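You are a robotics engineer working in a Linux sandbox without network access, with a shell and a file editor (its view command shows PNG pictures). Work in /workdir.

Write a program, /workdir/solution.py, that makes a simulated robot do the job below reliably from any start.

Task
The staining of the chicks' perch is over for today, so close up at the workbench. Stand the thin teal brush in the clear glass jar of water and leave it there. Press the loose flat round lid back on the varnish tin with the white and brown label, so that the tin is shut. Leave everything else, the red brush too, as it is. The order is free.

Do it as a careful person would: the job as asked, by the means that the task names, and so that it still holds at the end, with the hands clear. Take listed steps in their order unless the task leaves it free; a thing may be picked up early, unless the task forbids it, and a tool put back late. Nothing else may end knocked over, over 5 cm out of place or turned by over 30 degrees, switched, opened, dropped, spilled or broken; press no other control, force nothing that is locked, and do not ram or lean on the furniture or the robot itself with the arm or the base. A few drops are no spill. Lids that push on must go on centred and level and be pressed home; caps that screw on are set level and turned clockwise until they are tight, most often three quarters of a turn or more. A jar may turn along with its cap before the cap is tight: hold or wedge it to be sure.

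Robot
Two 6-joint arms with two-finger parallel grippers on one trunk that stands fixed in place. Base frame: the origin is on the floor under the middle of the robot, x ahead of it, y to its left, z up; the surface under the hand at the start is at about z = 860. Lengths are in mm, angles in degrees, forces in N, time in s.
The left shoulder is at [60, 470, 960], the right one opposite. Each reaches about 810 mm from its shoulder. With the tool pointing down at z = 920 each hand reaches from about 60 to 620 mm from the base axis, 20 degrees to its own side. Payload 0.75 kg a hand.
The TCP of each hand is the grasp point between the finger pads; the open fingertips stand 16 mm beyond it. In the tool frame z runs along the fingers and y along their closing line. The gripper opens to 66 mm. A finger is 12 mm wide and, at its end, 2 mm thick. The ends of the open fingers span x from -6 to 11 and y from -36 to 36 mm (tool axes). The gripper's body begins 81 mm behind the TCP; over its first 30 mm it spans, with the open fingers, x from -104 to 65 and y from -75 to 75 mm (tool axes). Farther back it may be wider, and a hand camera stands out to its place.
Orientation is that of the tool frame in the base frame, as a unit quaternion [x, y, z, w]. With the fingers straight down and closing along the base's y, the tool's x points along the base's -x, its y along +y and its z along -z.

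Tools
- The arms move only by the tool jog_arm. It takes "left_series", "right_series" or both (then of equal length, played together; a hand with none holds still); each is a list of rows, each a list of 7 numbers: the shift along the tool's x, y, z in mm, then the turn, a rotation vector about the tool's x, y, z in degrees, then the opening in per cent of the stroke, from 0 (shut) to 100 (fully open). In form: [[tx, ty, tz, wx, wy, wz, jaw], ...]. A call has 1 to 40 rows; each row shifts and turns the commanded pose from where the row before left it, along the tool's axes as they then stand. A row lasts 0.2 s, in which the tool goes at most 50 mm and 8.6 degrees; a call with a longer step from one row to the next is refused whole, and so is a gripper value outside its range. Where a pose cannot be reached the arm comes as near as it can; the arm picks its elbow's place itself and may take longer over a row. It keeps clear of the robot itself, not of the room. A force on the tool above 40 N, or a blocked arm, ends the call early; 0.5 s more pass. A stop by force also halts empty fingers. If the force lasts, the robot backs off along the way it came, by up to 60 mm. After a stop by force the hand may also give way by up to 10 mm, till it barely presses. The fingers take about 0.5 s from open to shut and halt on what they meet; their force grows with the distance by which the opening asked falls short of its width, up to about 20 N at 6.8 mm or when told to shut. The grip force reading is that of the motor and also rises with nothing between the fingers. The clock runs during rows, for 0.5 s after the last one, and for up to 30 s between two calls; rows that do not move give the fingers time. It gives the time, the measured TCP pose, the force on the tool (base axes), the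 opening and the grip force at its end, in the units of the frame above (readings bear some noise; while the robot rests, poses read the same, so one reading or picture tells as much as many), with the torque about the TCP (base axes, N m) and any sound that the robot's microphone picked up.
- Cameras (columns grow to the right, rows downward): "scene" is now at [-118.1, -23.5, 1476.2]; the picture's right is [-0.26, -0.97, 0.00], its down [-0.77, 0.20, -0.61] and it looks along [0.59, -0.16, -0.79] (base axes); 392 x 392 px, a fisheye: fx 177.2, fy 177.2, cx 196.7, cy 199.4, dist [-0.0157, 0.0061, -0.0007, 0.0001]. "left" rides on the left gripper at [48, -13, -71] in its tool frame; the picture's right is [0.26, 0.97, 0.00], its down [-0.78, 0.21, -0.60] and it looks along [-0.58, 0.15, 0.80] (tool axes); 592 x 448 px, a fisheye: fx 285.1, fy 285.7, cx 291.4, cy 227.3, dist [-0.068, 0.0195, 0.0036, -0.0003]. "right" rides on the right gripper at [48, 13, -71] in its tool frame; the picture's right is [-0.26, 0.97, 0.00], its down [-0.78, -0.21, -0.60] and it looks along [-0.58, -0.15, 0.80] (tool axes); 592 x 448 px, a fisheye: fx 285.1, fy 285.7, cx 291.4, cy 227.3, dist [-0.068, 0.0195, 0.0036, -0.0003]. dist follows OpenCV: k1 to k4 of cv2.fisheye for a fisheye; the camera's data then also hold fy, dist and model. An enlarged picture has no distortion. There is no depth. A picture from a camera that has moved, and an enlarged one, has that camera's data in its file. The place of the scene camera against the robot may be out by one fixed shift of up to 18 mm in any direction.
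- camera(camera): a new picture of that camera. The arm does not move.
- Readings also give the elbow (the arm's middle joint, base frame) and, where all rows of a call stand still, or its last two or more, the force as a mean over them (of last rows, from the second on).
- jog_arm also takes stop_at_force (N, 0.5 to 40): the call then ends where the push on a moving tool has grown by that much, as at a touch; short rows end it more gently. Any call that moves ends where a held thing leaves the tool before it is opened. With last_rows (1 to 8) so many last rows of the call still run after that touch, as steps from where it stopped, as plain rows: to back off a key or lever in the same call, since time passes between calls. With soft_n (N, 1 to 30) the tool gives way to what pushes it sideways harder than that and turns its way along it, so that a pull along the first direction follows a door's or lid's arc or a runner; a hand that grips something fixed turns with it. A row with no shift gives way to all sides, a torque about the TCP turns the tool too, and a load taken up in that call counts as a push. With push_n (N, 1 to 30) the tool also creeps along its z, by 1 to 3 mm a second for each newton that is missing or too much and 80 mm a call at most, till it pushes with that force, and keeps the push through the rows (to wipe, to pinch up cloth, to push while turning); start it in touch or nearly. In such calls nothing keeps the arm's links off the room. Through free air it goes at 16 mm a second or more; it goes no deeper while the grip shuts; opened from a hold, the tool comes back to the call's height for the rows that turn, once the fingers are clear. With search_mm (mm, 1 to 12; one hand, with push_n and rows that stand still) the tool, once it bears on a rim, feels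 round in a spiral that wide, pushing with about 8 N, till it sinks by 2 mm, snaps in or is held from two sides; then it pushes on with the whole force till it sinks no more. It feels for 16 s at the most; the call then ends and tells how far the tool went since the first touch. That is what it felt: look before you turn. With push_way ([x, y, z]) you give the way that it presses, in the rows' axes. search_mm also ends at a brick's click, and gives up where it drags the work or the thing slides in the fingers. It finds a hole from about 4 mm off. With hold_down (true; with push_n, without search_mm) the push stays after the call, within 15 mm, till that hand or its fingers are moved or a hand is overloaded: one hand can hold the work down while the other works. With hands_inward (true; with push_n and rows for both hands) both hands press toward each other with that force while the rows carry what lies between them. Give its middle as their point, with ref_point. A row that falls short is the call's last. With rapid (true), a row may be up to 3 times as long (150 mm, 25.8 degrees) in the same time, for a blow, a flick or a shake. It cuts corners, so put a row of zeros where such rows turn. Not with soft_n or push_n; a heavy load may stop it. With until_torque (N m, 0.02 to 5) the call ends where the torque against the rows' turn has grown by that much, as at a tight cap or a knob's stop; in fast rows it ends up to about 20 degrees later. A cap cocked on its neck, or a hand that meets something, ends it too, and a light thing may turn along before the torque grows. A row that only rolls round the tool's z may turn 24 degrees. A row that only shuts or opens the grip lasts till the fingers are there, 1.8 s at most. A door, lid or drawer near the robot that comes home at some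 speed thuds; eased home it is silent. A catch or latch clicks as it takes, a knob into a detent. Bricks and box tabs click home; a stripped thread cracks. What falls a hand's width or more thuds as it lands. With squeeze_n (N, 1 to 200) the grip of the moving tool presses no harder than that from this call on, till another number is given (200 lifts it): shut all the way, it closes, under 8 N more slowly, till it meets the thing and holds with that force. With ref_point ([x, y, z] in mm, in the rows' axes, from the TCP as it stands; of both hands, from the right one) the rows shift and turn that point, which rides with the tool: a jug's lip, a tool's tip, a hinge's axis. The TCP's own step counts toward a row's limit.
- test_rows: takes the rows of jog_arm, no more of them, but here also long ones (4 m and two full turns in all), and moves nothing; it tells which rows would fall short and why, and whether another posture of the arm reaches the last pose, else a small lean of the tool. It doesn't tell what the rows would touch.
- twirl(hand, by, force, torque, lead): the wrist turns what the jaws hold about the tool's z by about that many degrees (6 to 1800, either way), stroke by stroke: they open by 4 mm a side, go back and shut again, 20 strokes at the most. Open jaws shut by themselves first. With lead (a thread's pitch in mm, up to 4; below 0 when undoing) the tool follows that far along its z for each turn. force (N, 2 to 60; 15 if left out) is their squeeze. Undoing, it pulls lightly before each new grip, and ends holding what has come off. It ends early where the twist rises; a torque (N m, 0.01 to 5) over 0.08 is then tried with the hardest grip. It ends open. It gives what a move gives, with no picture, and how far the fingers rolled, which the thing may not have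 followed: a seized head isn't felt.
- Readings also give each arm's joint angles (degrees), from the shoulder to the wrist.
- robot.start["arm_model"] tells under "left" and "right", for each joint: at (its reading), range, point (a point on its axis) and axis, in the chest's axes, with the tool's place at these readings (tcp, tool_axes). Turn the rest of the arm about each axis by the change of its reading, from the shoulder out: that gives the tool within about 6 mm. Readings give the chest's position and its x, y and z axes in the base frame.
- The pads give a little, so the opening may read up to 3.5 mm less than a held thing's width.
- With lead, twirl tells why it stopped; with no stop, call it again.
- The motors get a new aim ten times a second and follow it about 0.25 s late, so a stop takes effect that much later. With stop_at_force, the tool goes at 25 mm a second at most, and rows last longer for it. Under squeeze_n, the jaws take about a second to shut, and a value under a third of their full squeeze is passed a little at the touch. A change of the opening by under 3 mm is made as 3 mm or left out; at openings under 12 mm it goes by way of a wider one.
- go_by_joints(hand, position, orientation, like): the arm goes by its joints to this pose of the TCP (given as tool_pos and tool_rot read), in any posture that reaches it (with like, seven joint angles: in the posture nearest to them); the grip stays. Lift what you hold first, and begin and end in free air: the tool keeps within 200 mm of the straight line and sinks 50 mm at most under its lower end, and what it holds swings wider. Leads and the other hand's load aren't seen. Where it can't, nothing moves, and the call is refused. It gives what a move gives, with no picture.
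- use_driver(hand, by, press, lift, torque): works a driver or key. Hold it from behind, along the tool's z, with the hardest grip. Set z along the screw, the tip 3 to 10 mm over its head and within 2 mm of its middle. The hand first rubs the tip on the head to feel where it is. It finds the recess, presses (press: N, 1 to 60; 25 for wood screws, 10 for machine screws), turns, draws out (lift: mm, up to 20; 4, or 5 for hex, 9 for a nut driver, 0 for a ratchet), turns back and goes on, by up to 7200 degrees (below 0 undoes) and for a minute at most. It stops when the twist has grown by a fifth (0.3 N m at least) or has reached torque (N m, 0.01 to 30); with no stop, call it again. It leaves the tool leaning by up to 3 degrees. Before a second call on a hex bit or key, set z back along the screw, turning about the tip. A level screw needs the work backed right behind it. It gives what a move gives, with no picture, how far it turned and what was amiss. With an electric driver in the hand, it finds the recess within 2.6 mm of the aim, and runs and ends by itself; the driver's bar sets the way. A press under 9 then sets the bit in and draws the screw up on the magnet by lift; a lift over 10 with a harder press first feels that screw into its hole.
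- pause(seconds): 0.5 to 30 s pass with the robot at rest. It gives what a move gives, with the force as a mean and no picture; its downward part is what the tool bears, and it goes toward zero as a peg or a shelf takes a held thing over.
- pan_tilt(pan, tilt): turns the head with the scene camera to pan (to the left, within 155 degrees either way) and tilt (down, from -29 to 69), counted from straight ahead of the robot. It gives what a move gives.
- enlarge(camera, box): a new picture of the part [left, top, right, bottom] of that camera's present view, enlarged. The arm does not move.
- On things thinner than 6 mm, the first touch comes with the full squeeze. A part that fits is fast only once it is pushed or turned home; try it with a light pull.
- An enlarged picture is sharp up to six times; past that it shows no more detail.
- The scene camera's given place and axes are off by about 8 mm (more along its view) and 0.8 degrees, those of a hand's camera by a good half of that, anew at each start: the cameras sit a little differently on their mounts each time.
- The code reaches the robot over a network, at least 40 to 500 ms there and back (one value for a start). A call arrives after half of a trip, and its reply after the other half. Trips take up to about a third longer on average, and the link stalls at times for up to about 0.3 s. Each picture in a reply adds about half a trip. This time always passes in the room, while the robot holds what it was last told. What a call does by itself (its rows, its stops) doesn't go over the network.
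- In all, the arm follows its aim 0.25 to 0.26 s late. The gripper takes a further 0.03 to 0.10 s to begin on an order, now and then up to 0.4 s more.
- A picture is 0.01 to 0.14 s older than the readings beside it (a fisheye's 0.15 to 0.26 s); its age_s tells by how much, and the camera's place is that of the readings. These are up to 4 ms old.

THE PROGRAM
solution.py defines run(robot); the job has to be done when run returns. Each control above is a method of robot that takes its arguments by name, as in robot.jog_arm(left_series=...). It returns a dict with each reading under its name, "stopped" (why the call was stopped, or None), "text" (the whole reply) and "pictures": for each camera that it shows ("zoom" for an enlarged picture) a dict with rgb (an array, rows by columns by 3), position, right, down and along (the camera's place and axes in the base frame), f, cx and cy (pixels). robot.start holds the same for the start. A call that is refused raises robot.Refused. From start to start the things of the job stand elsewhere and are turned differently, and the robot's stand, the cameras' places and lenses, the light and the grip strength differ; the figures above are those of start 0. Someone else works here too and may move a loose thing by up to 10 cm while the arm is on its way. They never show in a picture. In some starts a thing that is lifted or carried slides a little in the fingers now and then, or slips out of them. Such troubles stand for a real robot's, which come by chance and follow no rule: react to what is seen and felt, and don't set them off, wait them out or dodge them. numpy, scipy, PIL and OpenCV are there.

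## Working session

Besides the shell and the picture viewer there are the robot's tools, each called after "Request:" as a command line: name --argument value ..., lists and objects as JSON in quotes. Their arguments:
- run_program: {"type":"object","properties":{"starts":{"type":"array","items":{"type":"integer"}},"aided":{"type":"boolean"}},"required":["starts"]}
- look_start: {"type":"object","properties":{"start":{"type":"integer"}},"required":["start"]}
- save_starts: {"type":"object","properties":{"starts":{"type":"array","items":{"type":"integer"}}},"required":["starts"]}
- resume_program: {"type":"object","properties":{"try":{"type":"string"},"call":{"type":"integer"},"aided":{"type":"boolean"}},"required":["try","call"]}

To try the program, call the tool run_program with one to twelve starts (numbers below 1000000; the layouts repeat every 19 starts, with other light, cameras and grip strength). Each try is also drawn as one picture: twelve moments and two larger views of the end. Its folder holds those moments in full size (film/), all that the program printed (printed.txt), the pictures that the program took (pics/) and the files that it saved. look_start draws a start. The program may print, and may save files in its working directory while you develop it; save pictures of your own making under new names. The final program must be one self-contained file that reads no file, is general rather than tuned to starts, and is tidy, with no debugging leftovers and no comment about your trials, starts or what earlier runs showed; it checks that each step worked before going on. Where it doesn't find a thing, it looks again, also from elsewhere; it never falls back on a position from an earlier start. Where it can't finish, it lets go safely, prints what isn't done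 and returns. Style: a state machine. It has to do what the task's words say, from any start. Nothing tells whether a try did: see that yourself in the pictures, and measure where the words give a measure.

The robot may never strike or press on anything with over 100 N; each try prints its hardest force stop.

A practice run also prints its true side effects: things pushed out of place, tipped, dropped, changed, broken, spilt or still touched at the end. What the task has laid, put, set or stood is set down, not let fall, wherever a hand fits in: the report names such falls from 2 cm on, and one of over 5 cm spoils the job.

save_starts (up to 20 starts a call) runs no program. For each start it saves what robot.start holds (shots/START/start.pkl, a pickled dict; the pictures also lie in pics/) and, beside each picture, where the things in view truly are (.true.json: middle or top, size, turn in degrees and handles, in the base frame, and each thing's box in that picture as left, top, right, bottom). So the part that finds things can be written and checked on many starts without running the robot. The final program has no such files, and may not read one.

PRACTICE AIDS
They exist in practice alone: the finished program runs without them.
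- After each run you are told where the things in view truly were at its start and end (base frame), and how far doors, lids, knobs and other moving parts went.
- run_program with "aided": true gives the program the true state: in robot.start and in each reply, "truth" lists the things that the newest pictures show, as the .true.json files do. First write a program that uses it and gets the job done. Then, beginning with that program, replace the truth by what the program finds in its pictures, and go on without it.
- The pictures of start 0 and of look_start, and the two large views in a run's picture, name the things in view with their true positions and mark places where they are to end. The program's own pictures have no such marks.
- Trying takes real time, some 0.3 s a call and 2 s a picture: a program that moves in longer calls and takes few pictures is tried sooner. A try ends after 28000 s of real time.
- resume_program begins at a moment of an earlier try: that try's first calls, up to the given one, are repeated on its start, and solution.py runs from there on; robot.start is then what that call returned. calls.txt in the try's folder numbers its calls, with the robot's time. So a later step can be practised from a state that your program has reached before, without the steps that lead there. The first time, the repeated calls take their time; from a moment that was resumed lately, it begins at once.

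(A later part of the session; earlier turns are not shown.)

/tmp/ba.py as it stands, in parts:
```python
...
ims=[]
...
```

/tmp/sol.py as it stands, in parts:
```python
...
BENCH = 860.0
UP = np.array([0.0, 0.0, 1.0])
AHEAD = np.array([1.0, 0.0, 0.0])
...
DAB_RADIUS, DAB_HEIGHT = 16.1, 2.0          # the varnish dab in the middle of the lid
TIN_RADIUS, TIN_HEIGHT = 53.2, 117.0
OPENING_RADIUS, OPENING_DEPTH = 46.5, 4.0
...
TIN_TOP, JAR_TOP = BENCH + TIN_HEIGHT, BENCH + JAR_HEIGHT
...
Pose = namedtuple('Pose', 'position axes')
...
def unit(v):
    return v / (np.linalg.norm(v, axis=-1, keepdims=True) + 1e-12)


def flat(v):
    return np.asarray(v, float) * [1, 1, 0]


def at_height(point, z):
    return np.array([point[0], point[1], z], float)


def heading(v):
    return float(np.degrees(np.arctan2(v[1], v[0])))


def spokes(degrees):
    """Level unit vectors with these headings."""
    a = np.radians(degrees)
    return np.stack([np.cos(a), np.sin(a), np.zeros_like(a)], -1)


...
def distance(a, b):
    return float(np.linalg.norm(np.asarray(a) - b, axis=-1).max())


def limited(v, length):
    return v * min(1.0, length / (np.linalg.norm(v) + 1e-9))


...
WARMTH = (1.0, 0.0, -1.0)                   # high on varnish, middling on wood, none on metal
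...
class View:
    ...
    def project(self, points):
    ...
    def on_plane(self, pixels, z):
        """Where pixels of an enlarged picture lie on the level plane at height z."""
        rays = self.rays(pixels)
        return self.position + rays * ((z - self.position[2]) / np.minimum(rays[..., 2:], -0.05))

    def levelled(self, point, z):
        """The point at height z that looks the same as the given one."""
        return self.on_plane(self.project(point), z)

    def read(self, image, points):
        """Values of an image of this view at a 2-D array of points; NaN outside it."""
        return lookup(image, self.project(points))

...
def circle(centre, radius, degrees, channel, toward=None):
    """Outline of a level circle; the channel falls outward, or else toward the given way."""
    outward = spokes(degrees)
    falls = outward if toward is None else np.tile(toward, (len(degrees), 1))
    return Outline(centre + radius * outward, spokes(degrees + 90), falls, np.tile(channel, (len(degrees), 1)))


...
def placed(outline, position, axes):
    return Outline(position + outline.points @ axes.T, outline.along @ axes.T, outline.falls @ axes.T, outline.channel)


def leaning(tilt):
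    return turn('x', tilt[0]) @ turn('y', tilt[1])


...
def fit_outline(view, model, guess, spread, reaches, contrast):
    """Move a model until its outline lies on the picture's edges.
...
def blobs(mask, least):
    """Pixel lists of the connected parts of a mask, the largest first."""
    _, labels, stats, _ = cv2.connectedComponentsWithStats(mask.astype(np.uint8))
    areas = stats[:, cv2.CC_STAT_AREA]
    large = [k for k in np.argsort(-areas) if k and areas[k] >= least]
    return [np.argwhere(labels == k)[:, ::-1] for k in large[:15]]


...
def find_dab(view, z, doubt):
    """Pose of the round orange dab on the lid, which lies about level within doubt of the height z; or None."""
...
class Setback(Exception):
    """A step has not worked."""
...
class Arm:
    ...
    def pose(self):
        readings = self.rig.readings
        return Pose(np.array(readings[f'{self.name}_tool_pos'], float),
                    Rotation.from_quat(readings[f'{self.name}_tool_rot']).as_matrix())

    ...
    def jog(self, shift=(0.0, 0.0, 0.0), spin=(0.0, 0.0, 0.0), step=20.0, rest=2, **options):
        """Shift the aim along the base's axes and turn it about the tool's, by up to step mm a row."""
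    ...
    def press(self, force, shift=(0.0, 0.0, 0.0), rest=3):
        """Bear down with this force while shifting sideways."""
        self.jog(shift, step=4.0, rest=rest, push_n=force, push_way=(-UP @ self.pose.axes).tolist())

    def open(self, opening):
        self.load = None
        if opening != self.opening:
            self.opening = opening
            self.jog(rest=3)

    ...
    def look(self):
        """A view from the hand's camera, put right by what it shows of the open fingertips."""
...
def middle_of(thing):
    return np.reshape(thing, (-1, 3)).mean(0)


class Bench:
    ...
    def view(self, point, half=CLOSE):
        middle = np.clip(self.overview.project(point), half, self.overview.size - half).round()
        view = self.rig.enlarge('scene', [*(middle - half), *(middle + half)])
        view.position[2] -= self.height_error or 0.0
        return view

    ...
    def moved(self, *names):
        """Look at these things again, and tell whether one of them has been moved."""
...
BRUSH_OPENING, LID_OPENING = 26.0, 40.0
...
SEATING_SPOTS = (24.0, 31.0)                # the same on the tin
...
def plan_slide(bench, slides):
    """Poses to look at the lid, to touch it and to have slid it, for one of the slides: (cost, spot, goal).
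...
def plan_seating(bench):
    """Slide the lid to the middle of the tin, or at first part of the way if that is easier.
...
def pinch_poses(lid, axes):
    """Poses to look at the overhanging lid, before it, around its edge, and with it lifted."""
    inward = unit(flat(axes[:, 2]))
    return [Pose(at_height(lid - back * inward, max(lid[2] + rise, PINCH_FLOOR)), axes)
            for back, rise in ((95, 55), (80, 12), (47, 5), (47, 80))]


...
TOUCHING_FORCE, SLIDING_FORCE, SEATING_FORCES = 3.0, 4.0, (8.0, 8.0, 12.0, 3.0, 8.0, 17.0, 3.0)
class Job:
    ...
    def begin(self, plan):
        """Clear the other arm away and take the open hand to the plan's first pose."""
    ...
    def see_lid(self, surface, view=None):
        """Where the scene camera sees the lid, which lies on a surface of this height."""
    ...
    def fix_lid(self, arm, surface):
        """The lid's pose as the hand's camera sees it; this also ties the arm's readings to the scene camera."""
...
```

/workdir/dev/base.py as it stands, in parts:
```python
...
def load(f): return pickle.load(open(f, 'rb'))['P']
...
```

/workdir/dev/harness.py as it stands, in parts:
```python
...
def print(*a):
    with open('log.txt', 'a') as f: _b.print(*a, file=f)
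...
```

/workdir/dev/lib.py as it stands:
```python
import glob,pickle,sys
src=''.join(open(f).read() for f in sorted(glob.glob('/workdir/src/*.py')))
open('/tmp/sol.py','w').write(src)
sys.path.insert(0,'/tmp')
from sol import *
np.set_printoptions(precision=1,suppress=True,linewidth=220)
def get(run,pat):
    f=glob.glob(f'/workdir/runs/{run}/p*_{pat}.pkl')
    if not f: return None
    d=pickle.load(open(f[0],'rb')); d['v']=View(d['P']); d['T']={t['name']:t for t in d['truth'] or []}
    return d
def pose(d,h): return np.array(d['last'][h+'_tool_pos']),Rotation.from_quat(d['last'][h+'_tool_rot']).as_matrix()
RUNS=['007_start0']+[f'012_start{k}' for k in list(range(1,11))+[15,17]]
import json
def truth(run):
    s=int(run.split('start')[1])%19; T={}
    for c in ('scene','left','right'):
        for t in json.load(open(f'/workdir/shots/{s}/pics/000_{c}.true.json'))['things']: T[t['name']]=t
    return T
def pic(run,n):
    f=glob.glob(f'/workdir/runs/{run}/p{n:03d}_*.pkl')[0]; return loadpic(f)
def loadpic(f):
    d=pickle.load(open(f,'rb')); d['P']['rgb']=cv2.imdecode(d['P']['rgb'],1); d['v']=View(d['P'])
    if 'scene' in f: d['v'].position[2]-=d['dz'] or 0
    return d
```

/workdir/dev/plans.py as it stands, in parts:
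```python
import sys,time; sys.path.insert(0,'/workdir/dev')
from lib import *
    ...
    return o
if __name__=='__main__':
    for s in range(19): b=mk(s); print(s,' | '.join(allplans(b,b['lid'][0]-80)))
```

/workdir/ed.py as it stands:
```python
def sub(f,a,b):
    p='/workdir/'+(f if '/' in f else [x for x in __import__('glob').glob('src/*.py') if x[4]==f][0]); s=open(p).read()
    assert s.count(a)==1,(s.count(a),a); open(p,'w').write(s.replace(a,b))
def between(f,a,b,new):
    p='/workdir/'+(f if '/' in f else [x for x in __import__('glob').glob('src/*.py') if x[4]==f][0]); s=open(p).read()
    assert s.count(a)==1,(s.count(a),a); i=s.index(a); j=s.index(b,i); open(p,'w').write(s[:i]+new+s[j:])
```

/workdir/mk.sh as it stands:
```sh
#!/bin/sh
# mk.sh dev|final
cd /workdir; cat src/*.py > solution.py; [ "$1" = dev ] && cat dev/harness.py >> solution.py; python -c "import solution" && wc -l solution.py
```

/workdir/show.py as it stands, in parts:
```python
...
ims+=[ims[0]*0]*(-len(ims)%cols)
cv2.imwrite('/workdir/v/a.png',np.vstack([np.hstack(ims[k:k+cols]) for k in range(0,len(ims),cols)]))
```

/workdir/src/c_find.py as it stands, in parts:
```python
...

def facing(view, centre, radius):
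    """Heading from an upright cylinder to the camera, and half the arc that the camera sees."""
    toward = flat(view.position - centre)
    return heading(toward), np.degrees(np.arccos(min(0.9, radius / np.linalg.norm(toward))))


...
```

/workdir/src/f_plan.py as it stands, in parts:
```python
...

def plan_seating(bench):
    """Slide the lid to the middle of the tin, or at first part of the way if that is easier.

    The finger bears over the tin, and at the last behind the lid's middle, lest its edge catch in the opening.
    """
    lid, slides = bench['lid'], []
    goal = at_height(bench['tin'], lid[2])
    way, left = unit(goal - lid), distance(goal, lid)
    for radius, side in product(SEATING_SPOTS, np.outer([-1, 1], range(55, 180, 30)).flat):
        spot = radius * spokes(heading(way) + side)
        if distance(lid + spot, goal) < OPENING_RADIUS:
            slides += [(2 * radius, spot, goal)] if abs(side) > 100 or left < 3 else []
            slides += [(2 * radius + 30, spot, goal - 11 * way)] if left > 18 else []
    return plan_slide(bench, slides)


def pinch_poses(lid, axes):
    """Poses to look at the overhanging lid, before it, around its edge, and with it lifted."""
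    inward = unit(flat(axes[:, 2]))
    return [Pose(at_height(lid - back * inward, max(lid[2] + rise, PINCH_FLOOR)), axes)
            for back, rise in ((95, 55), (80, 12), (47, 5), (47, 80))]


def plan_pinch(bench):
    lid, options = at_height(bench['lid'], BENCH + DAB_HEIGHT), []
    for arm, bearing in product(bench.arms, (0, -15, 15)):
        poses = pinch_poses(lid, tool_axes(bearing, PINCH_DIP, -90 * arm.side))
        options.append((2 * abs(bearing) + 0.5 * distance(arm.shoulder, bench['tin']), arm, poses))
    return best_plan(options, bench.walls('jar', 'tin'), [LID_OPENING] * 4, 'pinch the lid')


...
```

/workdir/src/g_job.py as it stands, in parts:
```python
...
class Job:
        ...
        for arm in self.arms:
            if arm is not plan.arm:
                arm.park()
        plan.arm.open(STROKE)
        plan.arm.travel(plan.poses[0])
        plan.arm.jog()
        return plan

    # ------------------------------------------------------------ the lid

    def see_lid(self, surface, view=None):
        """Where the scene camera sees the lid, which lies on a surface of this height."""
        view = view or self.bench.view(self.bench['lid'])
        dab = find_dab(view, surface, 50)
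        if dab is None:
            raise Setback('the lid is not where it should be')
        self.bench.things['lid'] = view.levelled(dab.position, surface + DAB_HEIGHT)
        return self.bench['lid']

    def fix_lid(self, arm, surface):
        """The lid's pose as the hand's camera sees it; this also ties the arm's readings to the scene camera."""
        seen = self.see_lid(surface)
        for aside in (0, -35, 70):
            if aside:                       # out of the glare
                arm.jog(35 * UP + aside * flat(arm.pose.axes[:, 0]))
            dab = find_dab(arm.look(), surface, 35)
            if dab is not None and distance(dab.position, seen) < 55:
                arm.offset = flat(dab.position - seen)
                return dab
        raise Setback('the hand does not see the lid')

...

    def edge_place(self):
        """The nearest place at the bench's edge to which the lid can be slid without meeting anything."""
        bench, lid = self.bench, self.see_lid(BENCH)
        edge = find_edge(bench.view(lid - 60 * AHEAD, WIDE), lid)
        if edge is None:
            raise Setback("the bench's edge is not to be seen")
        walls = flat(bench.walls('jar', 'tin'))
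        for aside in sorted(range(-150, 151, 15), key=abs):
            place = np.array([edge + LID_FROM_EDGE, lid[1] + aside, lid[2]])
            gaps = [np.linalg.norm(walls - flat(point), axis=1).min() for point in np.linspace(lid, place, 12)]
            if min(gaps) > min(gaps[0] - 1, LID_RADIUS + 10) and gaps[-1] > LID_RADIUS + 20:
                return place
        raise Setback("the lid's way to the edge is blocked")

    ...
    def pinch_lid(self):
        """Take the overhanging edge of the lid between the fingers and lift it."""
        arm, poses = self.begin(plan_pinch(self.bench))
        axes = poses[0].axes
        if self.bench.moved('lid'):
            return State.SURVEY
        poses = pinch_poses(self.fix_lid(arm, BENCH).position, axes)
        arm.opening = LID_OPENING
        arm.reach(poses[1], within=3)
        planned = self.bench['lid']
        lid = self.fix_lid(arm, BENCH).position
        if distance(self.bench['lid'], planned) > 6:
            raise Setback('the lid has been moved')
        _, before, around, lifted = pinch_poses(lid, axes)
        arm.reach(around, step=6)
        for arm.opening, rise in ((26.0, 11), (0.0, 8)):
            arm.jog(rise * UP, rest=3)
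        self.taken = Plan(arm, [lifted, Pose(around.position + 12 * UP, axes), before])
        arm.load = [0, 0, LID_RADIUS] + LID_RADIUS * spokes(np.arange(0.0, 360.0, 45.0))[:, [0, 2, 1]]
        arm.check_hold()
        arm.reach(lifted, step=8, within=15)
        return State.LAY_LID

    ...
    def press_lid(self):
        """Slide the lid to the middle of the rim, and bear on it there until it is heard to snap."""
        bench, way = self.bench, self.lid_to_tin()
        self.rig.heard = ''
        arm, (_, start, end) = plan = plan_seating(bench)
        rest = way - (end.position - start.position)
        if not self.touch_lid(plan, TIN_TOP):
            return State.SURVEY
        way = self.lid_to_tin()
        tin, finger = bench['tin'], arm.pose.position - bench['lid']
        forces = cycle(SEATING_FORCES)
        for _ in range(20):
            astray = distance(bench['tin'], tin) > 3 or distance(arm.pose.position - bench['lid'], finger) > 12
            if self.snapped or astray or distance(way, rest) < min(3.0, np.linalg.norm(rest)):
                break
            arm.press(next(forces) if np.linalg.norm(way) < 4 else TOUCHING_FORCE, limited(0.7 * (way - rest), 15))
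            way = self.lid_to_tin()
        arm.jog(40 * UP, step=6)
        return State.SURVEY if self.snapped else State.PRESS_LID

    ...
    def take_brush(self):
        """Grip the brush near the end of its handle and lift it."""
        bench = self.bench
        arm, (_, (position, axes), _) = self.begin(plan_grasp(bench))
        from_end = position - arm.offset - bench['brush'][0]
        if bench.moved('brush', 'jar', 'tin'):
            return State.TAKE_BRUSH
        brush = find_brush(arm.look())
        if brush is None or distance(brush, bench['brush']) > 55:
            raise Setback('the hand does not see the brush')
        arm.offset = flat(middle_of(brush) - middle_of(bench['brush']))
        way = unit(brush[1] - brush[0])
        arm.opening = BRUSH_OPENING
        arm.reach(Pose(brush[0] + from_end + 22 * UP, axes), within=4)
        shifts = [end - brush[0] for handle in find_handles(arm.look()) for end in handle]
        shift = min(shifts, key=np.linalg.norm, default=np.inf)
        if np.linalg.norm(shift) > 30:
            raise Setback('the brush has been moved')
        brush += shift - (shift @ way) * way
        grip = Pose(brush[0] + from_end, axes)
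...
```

```bash
cd /workdir && cat > dev/dabs.py <<'E'
"""dabs.py RUNGLOB : evaluates find_lid on all saved scene pics; shows false ones"""
import sys; sys.path.insert(0,'/workdir/dev')
from lib import *
from multiprocessing import Pool
def one(f):
    d=loadpic(f); v=d['v']; t=d['T'].get('lid')
    if not t: return None
    r=find_dab(v,BENCH+58,98); px=v.project(t[:3]); inside=np.all(px>40) and np.all(px<v.size-40)
    if r is None: return ('miss' if inside else 'none',f,px,t)
    return ('ok' if distance(r.position,np.array(t[:3]))<45 else 'false',f,v.project(r.position),t)
if __name__=='__main__':
    fs=sorted(f for g in sys.argv[2:] for f in glob.glob(f'/workdir/runs/{g}/p*_scene.pkl'))
    R=[r for r in Pool(8).map(one,fs) if r]; print(Counter(r[0] for r in R)); ims=[]
    B=[r for r in R if r[0]==sys.argv[1]]
    for k,f,px,t in B[::max(1,len(B)//16)][:16]:
        im=loadpic(f)['P']['rgb'][...,::-1].copy(); im=cv2.resize(cv2.getRectSubPix(im,(260,260),tuple(map(float,px))),(150,150)); cv2.putText(im,f[14:-10],(2,12),0,.4,(0,255,255)); ims.append(im)
    if ims: ims+=[ims[0]*0]*(-len(ims)%8); cv2.imwrite('/workdir/v/a.png',np.vstack([np.hstack(ims[k:k+8]) for k in range(0,len(ims),8)]))
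E
nproc; time python dev/dabs.py false '028*' '025*'
```

```text
2
Counter({'ok': 713, 'none': 673, 'miss': 106, 'false': 94})
real	5m4.434s
user	9m51.418s
sys	0m3.882s
```

View /workdir/v/a.png

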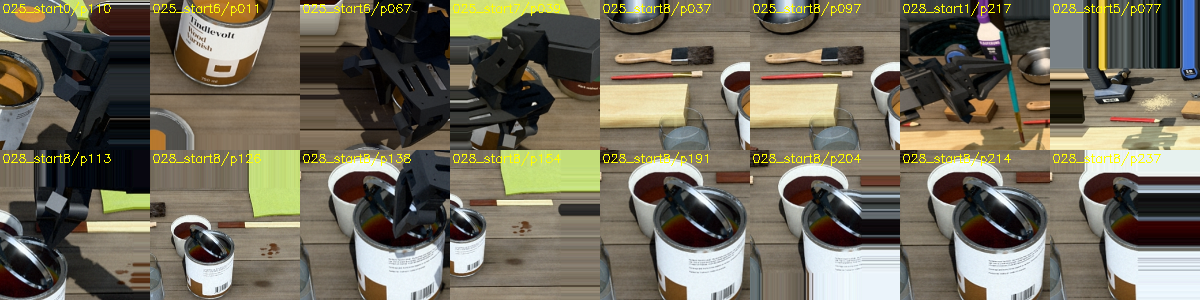

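```bash
cd /workdir
cat > /tmp/e.py <<'E'
import sys; sys.path.insert(0,'/workdir')
from ed import *
between('c','def fit_dab','def find_lid','''def orange(rgb):
    """Whether colours are those of the dab of varnish, which is paler in glare."""
    red, green, blue = np.moveaxis(rgb, -1, 0)
    least = np.interp(red, (190, 240), (0.7, 0.25))
    return (np.log(red / blue) > least) & (red > (1 + 0.22 * least) * green) & (red < 2.0 * green)


def fit_dab(view, guess):
    """Pose of the lid's dab, at the distance its size tells; None if it is no dab on bare metal."""
    degrees = np.arange(0.0, 360.0, 4.0)

    def ring(x, radius=DAB_RADIUS):
        return placed(circle(np.zeros(3), radius, degrees, WARMTH), x[:3], leaning(x[3:]))

    reach = 0.3 * DAB_RADIUS * view.focal[0] / np.linalg.norm(guess - view.position)
    x, held = fit_outline(view, ring, [*guess, 0, 0], np.array([30, 30, 30, 3, 3]), (reach, reach / 2, 3), 0.18)
    colours = view.read(view.rgb, np.stack([ring(x, radius).points for radius in (6, 13, 20, 27, 34)]))
    varnish, metal = orange(colours[:2]), np.log(colours[2:]) @ WARMTH < 0.35
    FEAT.append((x, held.mean(), varnish.mean(), metal.mean()))
    if held.mean() < 0.5 or varnish.mean() < 0.5 or metal.mean() < 0.6:
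        return None
    return Pose(x[:3], leaning(x[3:])) if np.linalg.norm(x[3:]) < 20 else None

FEAT=[]
def find_dab(view, z, doubt):
    """Pose of the round dab on the lid, which lies about level within doubt of the height z; or None."""
    for blob in blobs(cv2.morphologyEx(orange(view.rgb).astype(np.uint8), cv2.MORPH_OPEN, np.ones((5, 5))), 60):
        (x, y), radius = cv2.minEnclosingCircle(view.on_plane(blob, z)[:, :2].astype(np.float32))
        dab = fit_dab(view, np.array([x, y, z])) if 0.65 < radius / DAB_RADIUS < 1.5 else None
        if dab is not None and abs(dab.position[2] - z) < doubt:
            return dab
    return None


''')
E
python /tmp/e.py; cat > /tmp/t.py <<'E'
import sys; sys.path.insert(0,'/workdir/dev')
from lib import *
from multiprocessing import Pool
def one(f):
    d=loadpic(f); v=d['v']; t=d['T'].get('lid')
    if not t or t[4]>30: return []
    FEAT.clear(); find_dab(v,BENCH+58 if 'scene' in f else t[2],0)
    return [(distance(x[:3],np.array(t[:3]))<45,'scene' in f,h,va,m,np.linalg.norm(x[3:]),x[2]-t[2],f[14:-4]) for x,h,va,m in FEAT if h>.4 and va>.4 and m>.5]
fs=sorted(f for g in ('028*','025*','018*') for f in glob.glob(f'/workdir/runs/{g}/p*.pkl'))
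fs=[f for k,f in enumerate(fs) if k%3==0 or 'scene' not in f]
R=sum(Pool(2).map(one,fs),[]); pickle.dump(R,open('/tmp/R.pkl','wb'))
np.set_printoptions(precision=2)
for sc in (1,0):
    A=np.array([r[2:7] for r in R if r[0] and r[1]==sc]); print(len(A)); print(np.percentile(A,[0,2,5,15,50,95,100],axis=0).T)
F=[r for r in R if not r[0]]; print(len(F))
for r in sorted(F,key=lambda r:-sum(r[2:5]))[:10]: print(np.array(r[2:7]),r[7])
E
time python /tmp/t.py
```

```text
354
[[  0.58   0.58   0.6    0.98   1.     1.     1.  ]
 [  0.69   0.75   0.84   1.     1.     1.     1.  ]
 [  0.55   0.57   0.58   0.92   1.     1.     1.  ]
 [  0.02   0.09   0.14   0.21   0.48   1.94  22.86]
 [-21.37 -15.26 -12.6   -7.11  -2.65   0.56  22.65]]
109
[[  0.43   0.5    0.62   0.94   1.     1.     1.  ]
 [  0.41   0.53   0.69   1.     1.     1.     1.  ]
 [  0.77   0.99   1.     1.     1.     1.     1.  ]
 [  0.1    0.29   0.43   0.99   1.88   3.1   46.47]
 [-11.52 -10.93 -10.65  -8.24  -0.71   7.4   15.02]]
246
[   0.97    1.      0.96   19.65 -125.46] 028_start9/p168_scene
[   0.92    1.      0.98   18.93 -122.83] 028_start9/p171_scene
[   0.91    1.      0.98   18.51 -120.96] 028_start9/p135_scene
[   0.89    1.      0.97   15.92 -121.02] 028_start9/p103_scene
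[   0.9     1.      0.96   22.86 -146.13] 028_start9/p025_scene
[   0.91    1.      0.9    23.53 -138.92] 028_start9/p077_scene
[   0.9     1.      0.91   24.15 -143.53] 028_start9/p051_scene
[   0.89    1.      0.91   23.44 -145.06] 028_start9/p145_scene
[   0.88    1.      0.9    23.18 -145.28] 028_start9/p142_scene
[  0.91   1.     0.86  20.59 -61.14] 028_start4/p029_scene
real	1m1.701s
user	1m58.079s
sys	0m1.277s
```

```bash
cd /workdir && cat > /tmp/t2.py <<'E'
import pickle,numpy as np
np.set_printoptions(precision=2,suppress=True)
R=pickle.load(open('/tmp/R.pkl','rb'))
F=[r for r in R if not r[0] and r[5]<8 and r[2]>.5 and r[3]>.5]; print(len(F))
for r in sorted(F,key=lambda r:-sum(r[2:5]))[:7]: print(np.array(r[2:7]),r[7])
print()
T=sorted([r for r in R if r[0]],key=lambda r:sum(r[2:5]))
for r in T[:44:4]: print(np.array(r[2:7]),r[7])
print([r[7] for r in T if r[5]>8])
E
python /tmp/t2.py
```

```text
9
[ 0.72  0.9   0.83  3.49 25.98] 025_start7/p109_right
[  0.56   0.82   0.82   1.87 -73.04] 025_start0/p152_scene
[ 0.53  0.77  0.61  0.83 62.89] 028_start9/p156_right
[  0.58   0.74   0.57   2.71 114.22] 028_start9/p066_right
[  0.52   0.77   0.55   3.09 -65.24] 025_start9/p113_scene
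[  0.57   0.69   0.55   3.06 -55.65] 018_start2/p116_scene
[ 0.52  0.56  0.52  4.85 42.58] 025_start8/p057_scene

[ 0.43  0.56  0.77 32.73  6.07] 025_start7/p109_right
[ 0.58  0.74  0.57  0.4  -2.9 ] 025_start4/p159_scene
[ 0.58  0.75  0.57  0.58 -3.85] 025_start4/p069_scene
[ 0.6   0.84  0.55  0.2  -4.44] 028_start9/p013_scene
[0.6  0.83 0.58 0.19 2.45] 025_start6/p105_scene
[0.6  0.83 0.58 0.17 0.95] 025_start6/p195_scene
[ 0.62  0.86  0.6   1.2  -0.72] 025_start1/p075_scene
[ 0.62  0.86  0.61  0.83 -5.8 ] 025_start7/p013_scene
[0.61 0.73 1.   3.09 3.02] 028_start8/p099_right
[ 0.8   1.    0.61  0.33 -1.57] 018_start0/p025_scene
[ 0.78  1.    0.73  0.55 -6.87] 028_start8/p026_scene
['025_start7/p109_right', '018_start2/p087_scene', '025_start8/p149_right']
```

```bash
cd /workdir && cat > /tmp/e.py <<'E'
import sys; sys.path.insert(0,'/workdir')
from ed import *
between('c','def fit_dab','def facing','''def fit_dab(view, guess):
    """Pose of a dab at about this place, at the distance its size tells, and how like a dab on bare metal it is."""
    degrees = np.arange(0.0, 360.0, 4.0)

    def ring(x, radius=DAB_RADIUS):
        return placed(circle(np.zeros(3), radius, degrees, WARMTH), x[:3], leaning(x[3:]))

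    reach = 0.3 * DAB_RADIUS * view.focal[0] / np.linalg.norm(guess - view.position)
    x, held = fit_outline(view, ring, [*guess, 0, 0], np.array([30, 30, 30, 3, 3]), (reach, reach / 2, 3), 0.18)
    colours = view.read(view.rgb, np.stack([ring(x, radius).points for radius in (6, 13, 20, 27, 34)]))
    signs = held, orange(colours[:2]), np.log(colours[2:]) @ WARMTH < 0.35
    return Pose(x[:3], leaning(x[3:])), np.mean([sign.mean() for sign in signs]) * (np.linalg.norm(x[3:]) < 15)


def find_dab(view, z, doubt, least_likeness=0.73):
    """Pose of the round dab on the lid, which lies about level within doubt of the height z; or None."""
    for blob in blobs(cv2.morphologyEx(orange(view.rgb).astype(np.uint8), cv2.MORPH_OPEN, np.ones((5, 5))), 60):
        (x, y), radius = cv2.minEnclosingCircle(view.on_plane(blob, z)[:, :2].astype(np.float32))
        if 0.65 < radius / DAB_RADIUS < 1.5:
            dab, likeness = fit_dab(view, np.array([x, y, z]))
            if likeness > least_likeness and abs(dab.position[2] - z) < doubt:
                return dab
    return None


def find_lid(view):
    """Middle of the lid as it lies on the bench or on the tin, or None."""
    halfway = BENCH + TIN_HEIGHT / 2
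    dab = find_dab(view, halfway, TIN_HEIGHT / 2 + 40)
    if dab is None:
        return None
    return view.levelled(dab.position, (BENCH if dab.position[2] < halfway else TIN_TOP) + DAB_HEIGHT)


''')
between('f','def plan_seating','def pinch_poses','''def plan_seating(bench):
    """Slide the lid to the middle of the tin, or at first part of the way if that is easier.

    The finger bears over the tin but behind the lid's middle, lest the leading edge dip into the opening.
    """
    lid, slides = bench['lid'], []
    goal = at_height(bench['tin'], lid[2])
    way, left = unit(goal - lid), distance(goal, lid)
    for radius, side in product(SEATING_SPOTS, np.outer([-1, 1], range(55, 180, 30)).flat):
        spot = radius * spokes(heading(way) + side)
        stages = ((0, goal, abs(side) > 100 or left < 3),
                  (30, goal - 11 * way, abs(side) > 100 and left > 18),
                  (200, lid + 11 * way, abs(side) > 80 and left > 28))
        if distance(lid + spot, goal) < OPENING_RADIUS:
            slides += [(2 * radius + cost, spot, end) for cost, end, safe in stages if safe]
    return plan_slide(bench, slides)


''')
sub('f',"""        options.append((2 * abs(bearing) + 0.5 * distance(arm.shoulder, bench['tin']), arm, poses))""",
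"""        far = [distance(arm.shoulder - arm.offset, place) for place in (bench['tin'], lid)]
        options.append((2 * abs(bearing) + np.dot(far, [0.5, 0.07]), arm, poses))""")
between('g','    def fix_lid','    def edge_place','''    def fix_lid(self, arm):
        """The lid's pose as the hand's camera sees it; the hand moves aside if glare hides the dab."""
        lid = self.bench['lid']
        for aside in (0, -35, 70):
            if aside:
                arm.jog(35 * UP + aside * flat(arm.pose.axes[:, 0]))
            dab = find_dab(arm.look(), lid[2], 35)
            if dab is not None:
                self.tie(arm, dab.position - lid)
                return dab
        raise Setback('the hand does not see the lid')

    def refix_lid(self, arm, lid):
        """The lid's place after a closer look, unless a finger is in the way."""
        dab = find_dab(arm.look(), lid[2], 20, least_likeness=0.93)
        if dab is not None and distance(dab.position, lid) > 20:
            raise Setback('the lid has been moved')
        return lid if dab is None else dab.position

    def touch_lid(self, plan, surface):
        """Set the shut fingers on the lid as planned; False if things have been moved meanwhile."""
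        arm, (_, (position, axes), _) = plan
        planned = self.bench['lid']
        from_lid = position - arm.offset - planned
        self.begin(plan)
        if self.bench.moved('lid', 'tin', 'jar'):
            return False
        lid, level = self.fix_lid(arm)
        arm.opening = 0.0
        arm.reach(Pose(lid + level @ from_lid + 16 * UP, level @ axes), within=4)
        arm.reach(Pose(self.refix_lid(arm, lid) + level @ from_lid + 8 * UP, level @ axes), rounds=3)
        if distance(self.see_lid(surface), planned) > 8:
            raise Setback('the lid has been moved')
        arm.press(TOUCHING_FORCE, rest=8)
        return True

''')
sub('g','''    # ------------------------------------------------------------ the lid
''','''    def tie(self, arm, offset):
        """Note how far a thing lies for this hand's camera from where the scene camera saw it."""
        if np.linalg.norm(offset) > 50:
            raise Setback('the hand sees the thing in another place')
        for other in self.arms:
            if other is arm or not other.offset.any():
                other.offset = flat(offset)

    # ------------------------------------------------------------ the lid
''')
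between('g',"        poses = pinch_poses(self.fix_lid(arm, BENCH).position, axes)","        arm.reach(around, step=6)",'''        lid = self.fix_lid(arm).position
        arm.opening = LID_OPENING
        arm.reach(pinch_poses(lid, axes)[1], within=3)
        _, before, around, lifted = pinch_poses(self.refix_lid(arm, lid), axes)
''')
between('g',"        if brush is None or distance(brush, bench['brush']) > 55:","        way = unit(brush[1] - brush[0])",'''        if brush is None or distance(brush, bench['brush']) > 55:
            raise Setback('the hand does not see the brush')
        self.tie(arm, middle_of(brush) - middle_of(bench['brush']))
''')
sub('g',"limited(0.7 * (way - rest), 15)","limited(0.7 * (way - rest), 10)")
sub('g',"bench['lid'], finger) > 12\n","bench['lid'], finger) > 9\n")
E
python /tmp/e.py; ./mk.sh dev
```

```text
1327 solution.py
```

Request:
run_program --starts '[1,5,8,9,10,12]' --aided true

```text
start 1: the program ran to its end; ended at 230 s after 239 calls; force stops 0; side effects: none; picture: runs/029_start1/film.png
truly, at the start (base frame, mm): teal brush middle [270.0, 246.0, 865.0], turned -134.0 degrees; water jar middle [423.0, 247.0, 915.0], turned 178.0 degrees; wood varnish tin middle [409.0, 37.0, 918.0], turned 165.0 degrees; open stain tin middle [550.0, -340.0, 918.0], turned -90.0 degrees; lid middle [290.0, -40.0, 862.0], turned -90.0 degrees
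truly, at the end (base frame, mm): teal brush middle [412.0, 234.0, 951.0], turned 39.0 degrees; water jar middle [423.0, 247.0, 915.0], turned 178.0 degrees; wood varnish tin middle [409.0, 37.0, 918.0], turned 165.0 degrees; short perch rail middle [535.0, 460.0, 879.0], turned -89.0 degrees; open stain tin middle [550.0, -340.0, 918.0], turned -90.0 degrees; middle bench drawer middle [416.0, 370.0, 730.0], slid to 0.0 (shut 0.0, open 330.0)
truly, parts that move: middle bench drawer slides from 0 (shut) to 330 (open) mm: 0 at the start, 0 to 0 on the way, 0 at the end; right bench drawer slides from 0 (shut) to 330 (open) mm: 0 at the start, 0 to 0 on the way, 0 at the end

start 5: the program ran to its end; ended at 241 s after 190 calls; force stops 0; side effects: none; picture: runs/029_start5/film.png
truly, at the start (base frame, mm): teal brush middle [265.0, 128.0, 865.0], turned -112.0 degrees; water jar middle [410.0, 153.0, 915.0], turned 66.0 degrees; wood varnish tin middle [492.0, -177.0, 918.0], turned -78.0 degrees; lid middle [290.0, -90.0, 862.0], turned -90.0 degrees; short perch rail middle [535.0, 410.0, 879.0], turned -89.0 degrees; open stain tin middle [550.0, -390.0, 918.0], turned -90.0 degrees; stain cup middle [560.0, -20.0, 896.0], turned -90.0 degrees
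truly, at the end (base frame, mm): teal brush middle [420.0, 134.0, 955.0], turned 93.0 degrees; water jar middle [410.0, 153.0, 915.0], turned 66.0 degrees; wood varnish tin middle [492.0, -177.0, 918.0], turned -78.0 degrees; open stain tin middle [550.0, -390.0, 918.0], turned -90.0 degrees; short perch rail middle [535.0, 410.0, 879.0], turned -89.0 degrees; lid middle [492.0, -177.0, 979.0], turned -67.0 degrees
truly, parts that move: right bench drawer slides from 0 (shut) to 330 (open) mm: 0 at the start, 0 to 0 on the way, 0 at the end; middle bench drawer slides from 0 (shut) to 330 (open) mm: 0 at the start, 0 to 0 on the way, 0 at the end

start 8: the program ran to its end; ended at 422 s after 456 calls; force stops 0; side effects: none; picture: runs/029_start8/film.png
truly, at the start (base frame, mm): teal brush middle [344.0, 323.0, 865.0], turned -15.0 degrees; water jar middle [399.0, 130.0, 915.0], turned -8.0 degrees; wood varnish tin middle [443.0, -14.0, 918.0], turned -177.0 degrees; open stain tin middle [550.0, -340.0, 918.0], turned -90.0 degrees; lid middle [290.0, -40.0, 862.0], turned -90.0 degrees; stain cup middle [560.0, 30.0, 896.0], turned -90.0 degrees
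truly, at the end (base frame, mm): teal brush middle [411.0, 115.0, 953.0], turned 104.0 degrees; water jar middle [399.0, 130.0, 915.0], turned -8.0 degrees; wood varnish tin middle [448.0, -2.0, 918.0], turned -177.0 degrees; short perch rail middle [535.0, 460.0, 879.0], turned -89.0 degrees; open stain tin middle [550.0, -340.0, 918.0], turned -90.0 degrees; middle bench drawer middle [416.0, 370.0, 730.0], slid to 0.0 (shut 0.0, open 330.0)
truly, parts that move: middle bench drawer slides from 0 (shut) to 330 (open) mm: 0 at the start, 0 to 0 on the way, 0 at the end; right bench drawer slides from 0 (shut) to 330 (open) mm: 0 at the start, 0 to 0 on the way, 0 at the end

start 9: the program ran to its end; ended at 193 s after 182 calls; force stops 0; side effects: none; picture: runs/029_start9/film.png
truly, at the start (base frame, mm): teal brush middle [386.0, 232.0, 865.0], turned 117.0 degrees; water jar middle [500.0, 150.0, 915.0], turned -90.0 degrees; wood varnish tin middle [465.0, -148.0, 918.0], turned -165.0 degrees; lid middle [340.0, -40.0, 862.0], turned -90.0 degrees; stain cup middle [610.0, 30.0, 896.0], turned -90.0 degrees
truly, at the end (base frame, mm): teal brush middle [501.0, 132.0, 951.0], turned 85.0 degrees; water jar middle [500.0, 150.0, 915.0], turned -90.0 degrees; wood varnish tin middle [465.0, -148.0, 918.0], turned -165.0 degrees; short perch rail middle [585.0, 460.0, 879.0], turned -89.0 degrees; lid middle [465.0, -148.0, 979.0], turned -69.0 degrees; open stain tin middle [600.0, -340.0, 918.0], turned -90.0 degrees
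truly, parts that move: right bench drawer slides from 0 (shut) to 330 (open) mm: 0 at the start, 0 to 0 on the way, 0 at the end; middle bench drawer slides from 0 (shut) to 330 (open) mm: 0 at the start, 0 to 0 on the way, 0 at the end

start 10: the program ran to its end; ended at 123 s after 128 calls; force stops 0; side effects: none; picture: runs/029_start10/film.png
truly, at the start (base frame, mm): teal brush middle [323.0, 195.0, 865.0], turned 1.0 degrees; water jar middle [419.0, -13.0, 915.0], turned 96.0 degrees; wood varnish tin middle [468.0, -249.0, 918.0], turned -170.0 degrees; lid middle [290.0, -190.0, 862.0], turned -90.0 degrees; stain cup middle [560.0, -120.0, 896.0], turned -90.0 degrees; short perch rail middle [535.0, 310.0, 879.0], turned -89.0 degrees; right bench drawer middle [416.0, -240.0, 730.0], slid to 0.0 (shut 0.0, open 330.0)
truly, at the end (base frame, mm): teal brush middle [323.0, 195.0, 865.0], turned 1.0 degrees; water jar middle [419.0, -13.0, 915.0], turned 96.0 degrees; wood varnish tin middle [468.0, -249.0, 918.0], turned -170.0 degrees; lid middle [439.0, -256.0, 979.0], turned -72.0 degrees; right bench drawer middle [416.0, -240.0, 730.0], slid to 0.0 (shut 0.0, open 330.0); open stain tin middle [550.0, -490.0, 918.0], turned -90.0 degrees; stain cup middle [560.0, -120.0, 896.0], turned -90.0 degrees; stirring stick middle [655.0, -305.0, 862.0], turned 0.0 degrees; short perch rail middle [535.0, 310.0, 879.0], turned -89.0 degrees
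truly, parts that move: right bench drawer slides from 0 (shut) to 330 (open) mm: 0 at the start, 0 to 0 on the way, 0 at the end

start 12: the program ran to its end; ended at 180 s after 181 calls; force stops 0; side effects: none; picture: runs/029_start12/film.png
truly, at the start (base frame, mm): teal brush middle [360.0, 251.0, 865.0], turned -176.0 degrees; water jar middle [463.0, 129.0, 915.0], turned -123.0 degrees; wood varnish tin middle [510.0, -186.0, 918.0], turned -53.0 degrees; lid middle [340.0, -90.0, 862.0], turned -90.0 degrees; stain cup middle [610.0, -20.0, 896.0], turned -90.0 degrees
truly, at the end (base frame, mm): teal brush middle [461.0, 104.0, 959.0], turned 81.0 degrees; water jar middle [463.0, 129.0, 915.0], turned -123.0 degrees; wood varnish tin middle [510.0, -186.0, 918.0], turned -53.0 degrees; lid middle [510.0, -186.0, 979.0], turned -69.0 degrees; open stain tin middle [600.0, -390.0, 918.0], turned -90.0 degrees; short perch rail middle [585.0, 410.0, 879.0], turned -89.0 degrees
truly, parts that move: right bench drawer slides from 0 (shut) to 330 (open) mm: 0 at the start, 0 to 0 on the way, 0 at the end; middle bench drawer slides from 0 (shut) to 330 (open) mm: 0 at the start, 0 to 0 on the way, 0 at the end
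```

```bash
cd /workdir && cat > res.py <<'E'
import sys,glob,re
from itertools import groupby
for r in sorted(glob.glob(f'/workdir/runs/{sys.argv[1]}*'),key=lambda r:(r.split('_')[0],int(r.split('start')[1]))):
    import os
    L=open(r+('/log.txt' if os.path.exists(r+'/log.txt') else '/printed.txt')).read().splitlines(); s=int(r.split('start')[1])
    E=[re.sub(r"'jar'.*?\], |'|stopped( in row \d+)? \(\w+ hand\): |; the commanded pose.*|\(the readings.*|: the tin is shut.*",'',l)[:210] for l in L if not re.match(r'#| |STATE|\.|$',l)]
    from collections import Counter
    print(r.split('/')[-1],f'L{s%19}',*[e+(f' x{n}' if n>1 else '') for e,n in Counter(E).items()],sep=' | ')
E
python res.py 029
```

```text
029_start1 | L1 | pinch_lid: the hand sees the thing in another place | Done | END {survey: 4, slide_lid_out: 2, pinch_lid: 2, stand_brush: 6} {br: [412, 234, 951, 39, 59, 864], tin: [409, 37, 918, 165, 0], lid: [409, 37, 979, -133, 0, 978]}
029_start5 | L5 | take_brush: the brush has been moved | Done | END {survey: 4, take_brush: 2, stand_brush: 2} {br: [420, 134, 955, 93, 70, 864], tin: [492, -177, 918, -78, 0], lid: [492, -177, 979, -67, 0, 978]}
029_start8 | L8 | press_lid: tried too often | Not done: the lid is not pressed home on the varnish tin. | END {survey: 4, press_lid: 8} {br: [411, 115, 953, 104, 60, 864], tin: [448, -2, 918, -177, 0], lid: [448, -5, 979, -43, 0, 977]}
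029_start9 | L9 | take_brush: the brush has been moved | Done | END {survey: 4, take_brush: 2} {br: [501, 132, 951, 85, 59, 864], tin: [465, -148, 918, -165, 0], lid: [465, -148, 979, -69, 0, 978]}
029_start10 | L10 | press_lid: go_by_joints was refused: it found no way there; nothing moved | recover: go_by_joints was refused: it found no way there; nothing moved x14 | survey: go_by_joints was refused: it found no way there; nothing moved x13 | Not done: the lid is not pressed home on the varnish tin. | Not done: the teal brush does not stand in the jar. | END {survey: 14, recover: 14} {br: [323, 195, 865, 1, 0, 860], tin: [468, -249, 918, -170, 0], lid: [439, -256, 979, -72, 0, 977]}
029_start12 | L12 | Done | END {survey: 3, press_lid: 2} {br: [461, 104, 959, 81, 69, 864], tin: [510, -186, 918, -53, 0], lid: [510, -186, 979, -69, 0, 978]}
```

```bash
cd /workdir && grep -B16 -m1 refused runs/029_start10/log.txt | grep -v 'pic\|find_' | cut -c1-200; grep 'travel<lay' runs/029_start10/log.txt | cut -c1-170;  echo; grep -B12 -m1 'another place' runs/029_start1/log.txt | grep -v 'pic sc' | cut -c1-170; echo; grep 'PLAN stand\|find_held\|jog<reach<stand' runs/029_start1/log.txt | cut -c1-170
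```

```text
#80 t92.7 r jog<reach<lay_lid  [373.8, -282.3, 973.4] F [0.5, 3.0, 2.2] w 2.2 lid=[439, -256, 983, -72, 2, 979]
#82 t95.1 r jog<open<lay_lid  [373.5, -282.4, 972.2] F [0.1, 0.1, 1.0] w 22.2 lid=[439, -256, 979, -72, 0, 977]
#83 t97.6 r jog<lay_lid<w  [327.7, -300.2, 965.8] F [8.6, 7.0, -13.5] w 22.2
STATE press_lid
  PLAN slide the lid right cost/room [100.9, 1000.0] z [-3.0, 0.0, -57.2] q [36.0, 18.5, 63.7, -2.6, 99.4, 119.6] off [5.4, 1.3, -0.0]
#86 t101.5 r jog<open<begin  [327.7, -300.4, 965.7] F [-2.8, -1.1, -3.7] w 66.0
press_lid: go_by_joints was refused: it found no way there; nothing moved
#65 t72.5 r travel<lay_lid<w  [171.0, -190.5, 1053.0] F [-1.1, 1.4, -8.9] w 2.2 [102, -9, 121, -57, 90, -157] [-57, 90, -158] lid=[225, -196, 1033, -92, 29, 1002]
#66 t74.1 r travel<lay_lid<w  [327.7, -204.0, 1108.8] F [3.0, 14.1, -0.6] w 2.2 [72, -17, 132, -96, 62, -143] [-96, 62, -143] lid=[396, -199, 1110, -85, 12, 1094]
#67 t75.9 r travel<lay_lid<w  [387.2, -272.4, 1085.7] F [9.1, 12.2, -2.2] w 2.2 [43, -24, 145, -135, 33, -128] [-136, 33, -128] lid=[454, -253, 1094, -74, 3, 1087]

  PLAN pinch the lid left cost/room [317.5, 159.6] z [-0.0, -49.6, -28.6] q [100.9, 43.3, 70.4, -58.4, 87.1, -154.2] off [-18.7, -5.7, -0.0]
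#44 t35.3 r travel<park<begin  [233.2, -70.7, 1008.2] F [-1.0, -2.2, -7.1] w 0.0 [65, 18, 76, 3, 90, -64] [3, 91, -64]
#45 t37.4 r travel<park<begin  [305.2, -468.7, 1155.1] F [11.6, 1.3, 9.0] w 0.0 [0, -18, 90, 0, 109, 0] [0, 109, 0]
#46 t39.6 r jog<open<park  [305.6, -469.4, 1154.9] F [2.3, 0.0, 3.4] w 65.9
#47 t41.4 l travel<begin<pinch_lid  [370.5, 244.4, 1109.6] F [-10.9, 12.7, -8.6] w 65.9 [50, 8, 76, -29, 103, -85] [-30, 103, -85]
#48 t43.3 l travel<begin<pinch_lid  [135.2, -38.7, 1052.1] F [3.3, 20.9, -3.4] w 65.9 [101, 34, 60, -58, 97, -170] [-59, 97, -170]
#49 t44.3 l travel<begin<pinch_lid  [135.1, -43.1, 915.4] F [-0.8, -5.1, 5.9] w 65.9 [101, 43, 70, -58, 87, -154] [-58, 87, -154]
#50 t45.5 l jog<begin<pinch_lid  [134.8, -43.0, 913.8] F [-0.8, -5.5, 4.4] w 65.9
      find_dab [251.6, -39.0, 857.3, 4.3, -0.2]
#52 pic left enlarge<look<fix_lid
      find_dab [211.1, -71.2, 867.0, -2.8, 0.7]
pinch_lid: the hand sees the thing in another place

  PLAN stand the brush in the jar left cost/room [36.0, 17.2] z [-57.3, 0.0, 2.0] q [5.6, 9.6, 99.0, 91.9, 90.6, -108.6] off [-8.0, -17.6, 0.0]
#165 t162.3 l jog<reach<stand_brush  [431.4, 232.4, 1152.3] F [6.8, -1.7, 5.1] w 6.7 br=[438, 234, 1111, 138, 89, 1011]
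      find_held_brush [[451.8, 243.2, 1014.6], [0.0, 0.0, -1.0]]
  PLAN stand the brush in the jar left cost/room [72.8, 6.1] z [-57.2, 0.0, -3.3] q [10.7, -8.4, 120.2, 101.1, 56.4, -114.2] off [-8.0, -17.6, 0.0]
#171 t166.6 l jog<reach<stand_brush  [432.4, 233.7, 1137.4] F [14.0, -1.6, 0.6] w 6.7 br=[443, 235, 1094, 144, 83, 995]
      find_held_brush [[440.2, 246.4, 1003.5], [-0.1, 0.1, -1.0]]
#175 t168.7 l jog<reach<stand_brush  [428.9, 243.0, 1138.3] F [12.9, -3.1, 0.5] w 6.7 br=[440, 244, 1095, 143, 83, 996]
      find_held_brush [[444.0, 243.2, 1004.5], [0.0, -0.0, -1.0]]
  PLAN stand the brush in the jar left cost/room [88.2, 12.1] z [-56.0, 0.0, -11.9] q [18.5, -17.1, 123.1, 93.1, 31.3, -101.1] off [-8.0, -17.6, 0.0]
#180 t173.3 l jog<reach<stand_brush  [429.1, 237.1, 1134.8] F [12.6, -3.5, 2.2] w 6.7 br=[432, 241, 1086, 147, 72, 990]
      find_held_brush [[426.4, 257.3, 994.9], [-0.1, 0.1, -1.0]]
#184 t175.4 l jog<reach<stand_brush  [431.6, 236.9, 1144.7] F [-7.3, 0.4, -7.4] w 6.7 br=[435, 241, 1096, 146, 73, 999]
#185 t176.6 l jog<reach<stand_brush  [437.0, 236.7, 1149.8] F [-12.0, 2.8, -5.5] w 6.7 br=[441, 241, 1101, 145, 74, 1004]
#186 t177.8 l jog<reach<stand_brush  [438.4, 236.9, 1146.7] F [-9.6, 1.2, -1.2] w 6.7 br=[442, 241, 1098, 145, 73, 1001]
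#187 t178.9 l jog<reach<stand_brush  [438.5, 236.1, 1144.3] F [-4.9, 3.0, -2.9] w 6.7 br=[441, 240, 1095, 146, 73, 999]
      find_held_brush [[434.5, 262.6, 1004.8], [-0.1, 0.2, -1.0]]
  PLAN stand the brush in the jar left cost/room [68.7, 12.7] z [-56.9, 0.0, -6.7] q [9.9, -9.9, 118.8, 94.8, 55.5, -108.3] off [-8.0, -17.6, 0.0]
#192 t183.6 l jog<reach<stand_brush  [429.1, 239.1, 1143.8] F [2.2, -1.6, 5.8] w 6.7 br=[437, 242, 1100, 134, 79, 1001]
      find_held_brush [[437.9, 252.9, 1007.2], [-0.0, 0.1, -1.0]]
#196 t186.0 l jog<reach<stand_brush  [428.2, 242.3, 1140.7] F [4.4, -2.7, 5.9] w 6.7 br=[436, 246, 1097, 135, 79, 998]
      find_held_brush [[437.8, 253.6, 1004.3], [-0.0, 0.1, -1.0]]
#198 t187.7 l jog<reach<stand_brush  [426.7, 246.6, 1139.4] F [6.1, -1.5, 4.9] w 6.7 br=[435, 250, 1096, 135, 80, 997]
#199 t188.8 l jog<reach<stand_brush  [427.2, 246.9, 1138.9] F [9.2, -0.5, 1.9] w 6.7 br=[435, 250, 1095, 135, 80, 996]
#200 t190.0 l jog<reach<stand_brush  [428.2, 246.8, 1136.5] F [8.3, 1.3, -3.3] w 6.7 br=[435, 250, 1093, 136, 79, 994]
#201 t191.2 l jog<reach<stand_brush  [426.8, 245.7, 1140.3] F [5.1, 0.4, -3.7] w 6.7 br=[434, 249, 1096, 136, 79, 997]
      find_held_brush [[437.5, 253.4, 1003.5], [-0.0, 0.0, -1.0]]
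  PLAN stand the brush in the jar left cost/room [80.3, 13.7] z [-56.0, 0.0, -12.2] q [18.7, -17.1, 122.5, 91.5, 31.1, -99.4] off [-8.0, -17.6, 0.0]
#206 t195.8 l jog<reach<stand_brush  [430.3, 235.3, 1135.8] F [12.2, -2.0, 1.6] w 6.7 br=[433, 240, 1087, 146, 72, 991]
#207 t196.9 l jog<reach<stand_brush  [428.0, 236.5, 1143.4] F [13.4, -4.8, 2.7] w 6.7 br=[431, 240, 1094, 146, 73, 998]
      find_held_brush [[429.5, 251.0, 1001.4], [-0.1, 0.1, -1.0]]
#211 t199.0 l jog<reach<stand_brush  [430.2, 243.5, 1144.5] F [-5.1, -1.6, -7.4] w 6.7 br=[433, 247, 1096, 146, 73, 999]
#212 t200.2 l jog<reach<stand_brush  [431.3, 242.7, 1151.6] F [-9.8, 0.7, -6.5] w 6.7 br=[434, 247, 1102, 144, 73, 1006]
#213 t201.4 l jog<reach<stand_brush  [431.8, 242.7, 1152.4] F [-6.1, 0.2, -1.7] w 6.7 br=[435, 247, 1103, 144, 73, 1007]
#214 t202.6 l jog<reach<stand_brush  [434.2, 242.0, 1150.2] F [0.8, 0.5, 4.8] w 6.7 br=[438, 246, 1101, 145, 73, 1004]
      find_held_brush [[433.1, 268.8, 1010.1], [-0.1, 0.2, -1.0]]
  PLAN stand the brush in the jar left cost/room [68.1, 13.4] z [-56.9, 0.0, -6.4] q [5.6, 18.6, 82.4, 80.6, 103.3, -103.0] off [-8.0, -17.6, 0.0]
#220 t208.8 l jog<reach<stand_brush  [435.5, 240.2, 1142.7] F [-0.3, -1.4, 3.4] w 6.7 br=[441, 251, 1100, 74, 80, 1001]
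      find_held_brush [[444.4, 265.3, 1013.5], [0.0, 0.2, -1.0]]
#224 t211.1 l jog<reach<stand_brush  [433.2, 234.9, 1136.1] F [2.8, 1.3, 3.8] w 6.7 br=[440, 245, 1093, 72, 80, 994]
#225 t212.2 l jog<reach<stand_brush  [433.7, 232.6, 1133.6] F [0.3, 2.6, 4.4] w 6.7 br=[440, 243, 1091, 73, 80, 992]
      find_held_brush [[443.8, 256.0, 1005.4], [0.0, 0.1, -1.0]]
#227 t217.3 l jog<reach<stand_brush  [433.5, 230.9, 1003.3] F [4.2, 0.1, 11.9] w 6.7 br=[445, 238, 963, 77, 80, 864]
#228 t218.8 l jog<reach<stand_brush  [432.5, 230.8, 1002.3] F [7.9, -3.7, 20.1] w 7.0 br=[445, 238, 963, 75, 80, 864]
```

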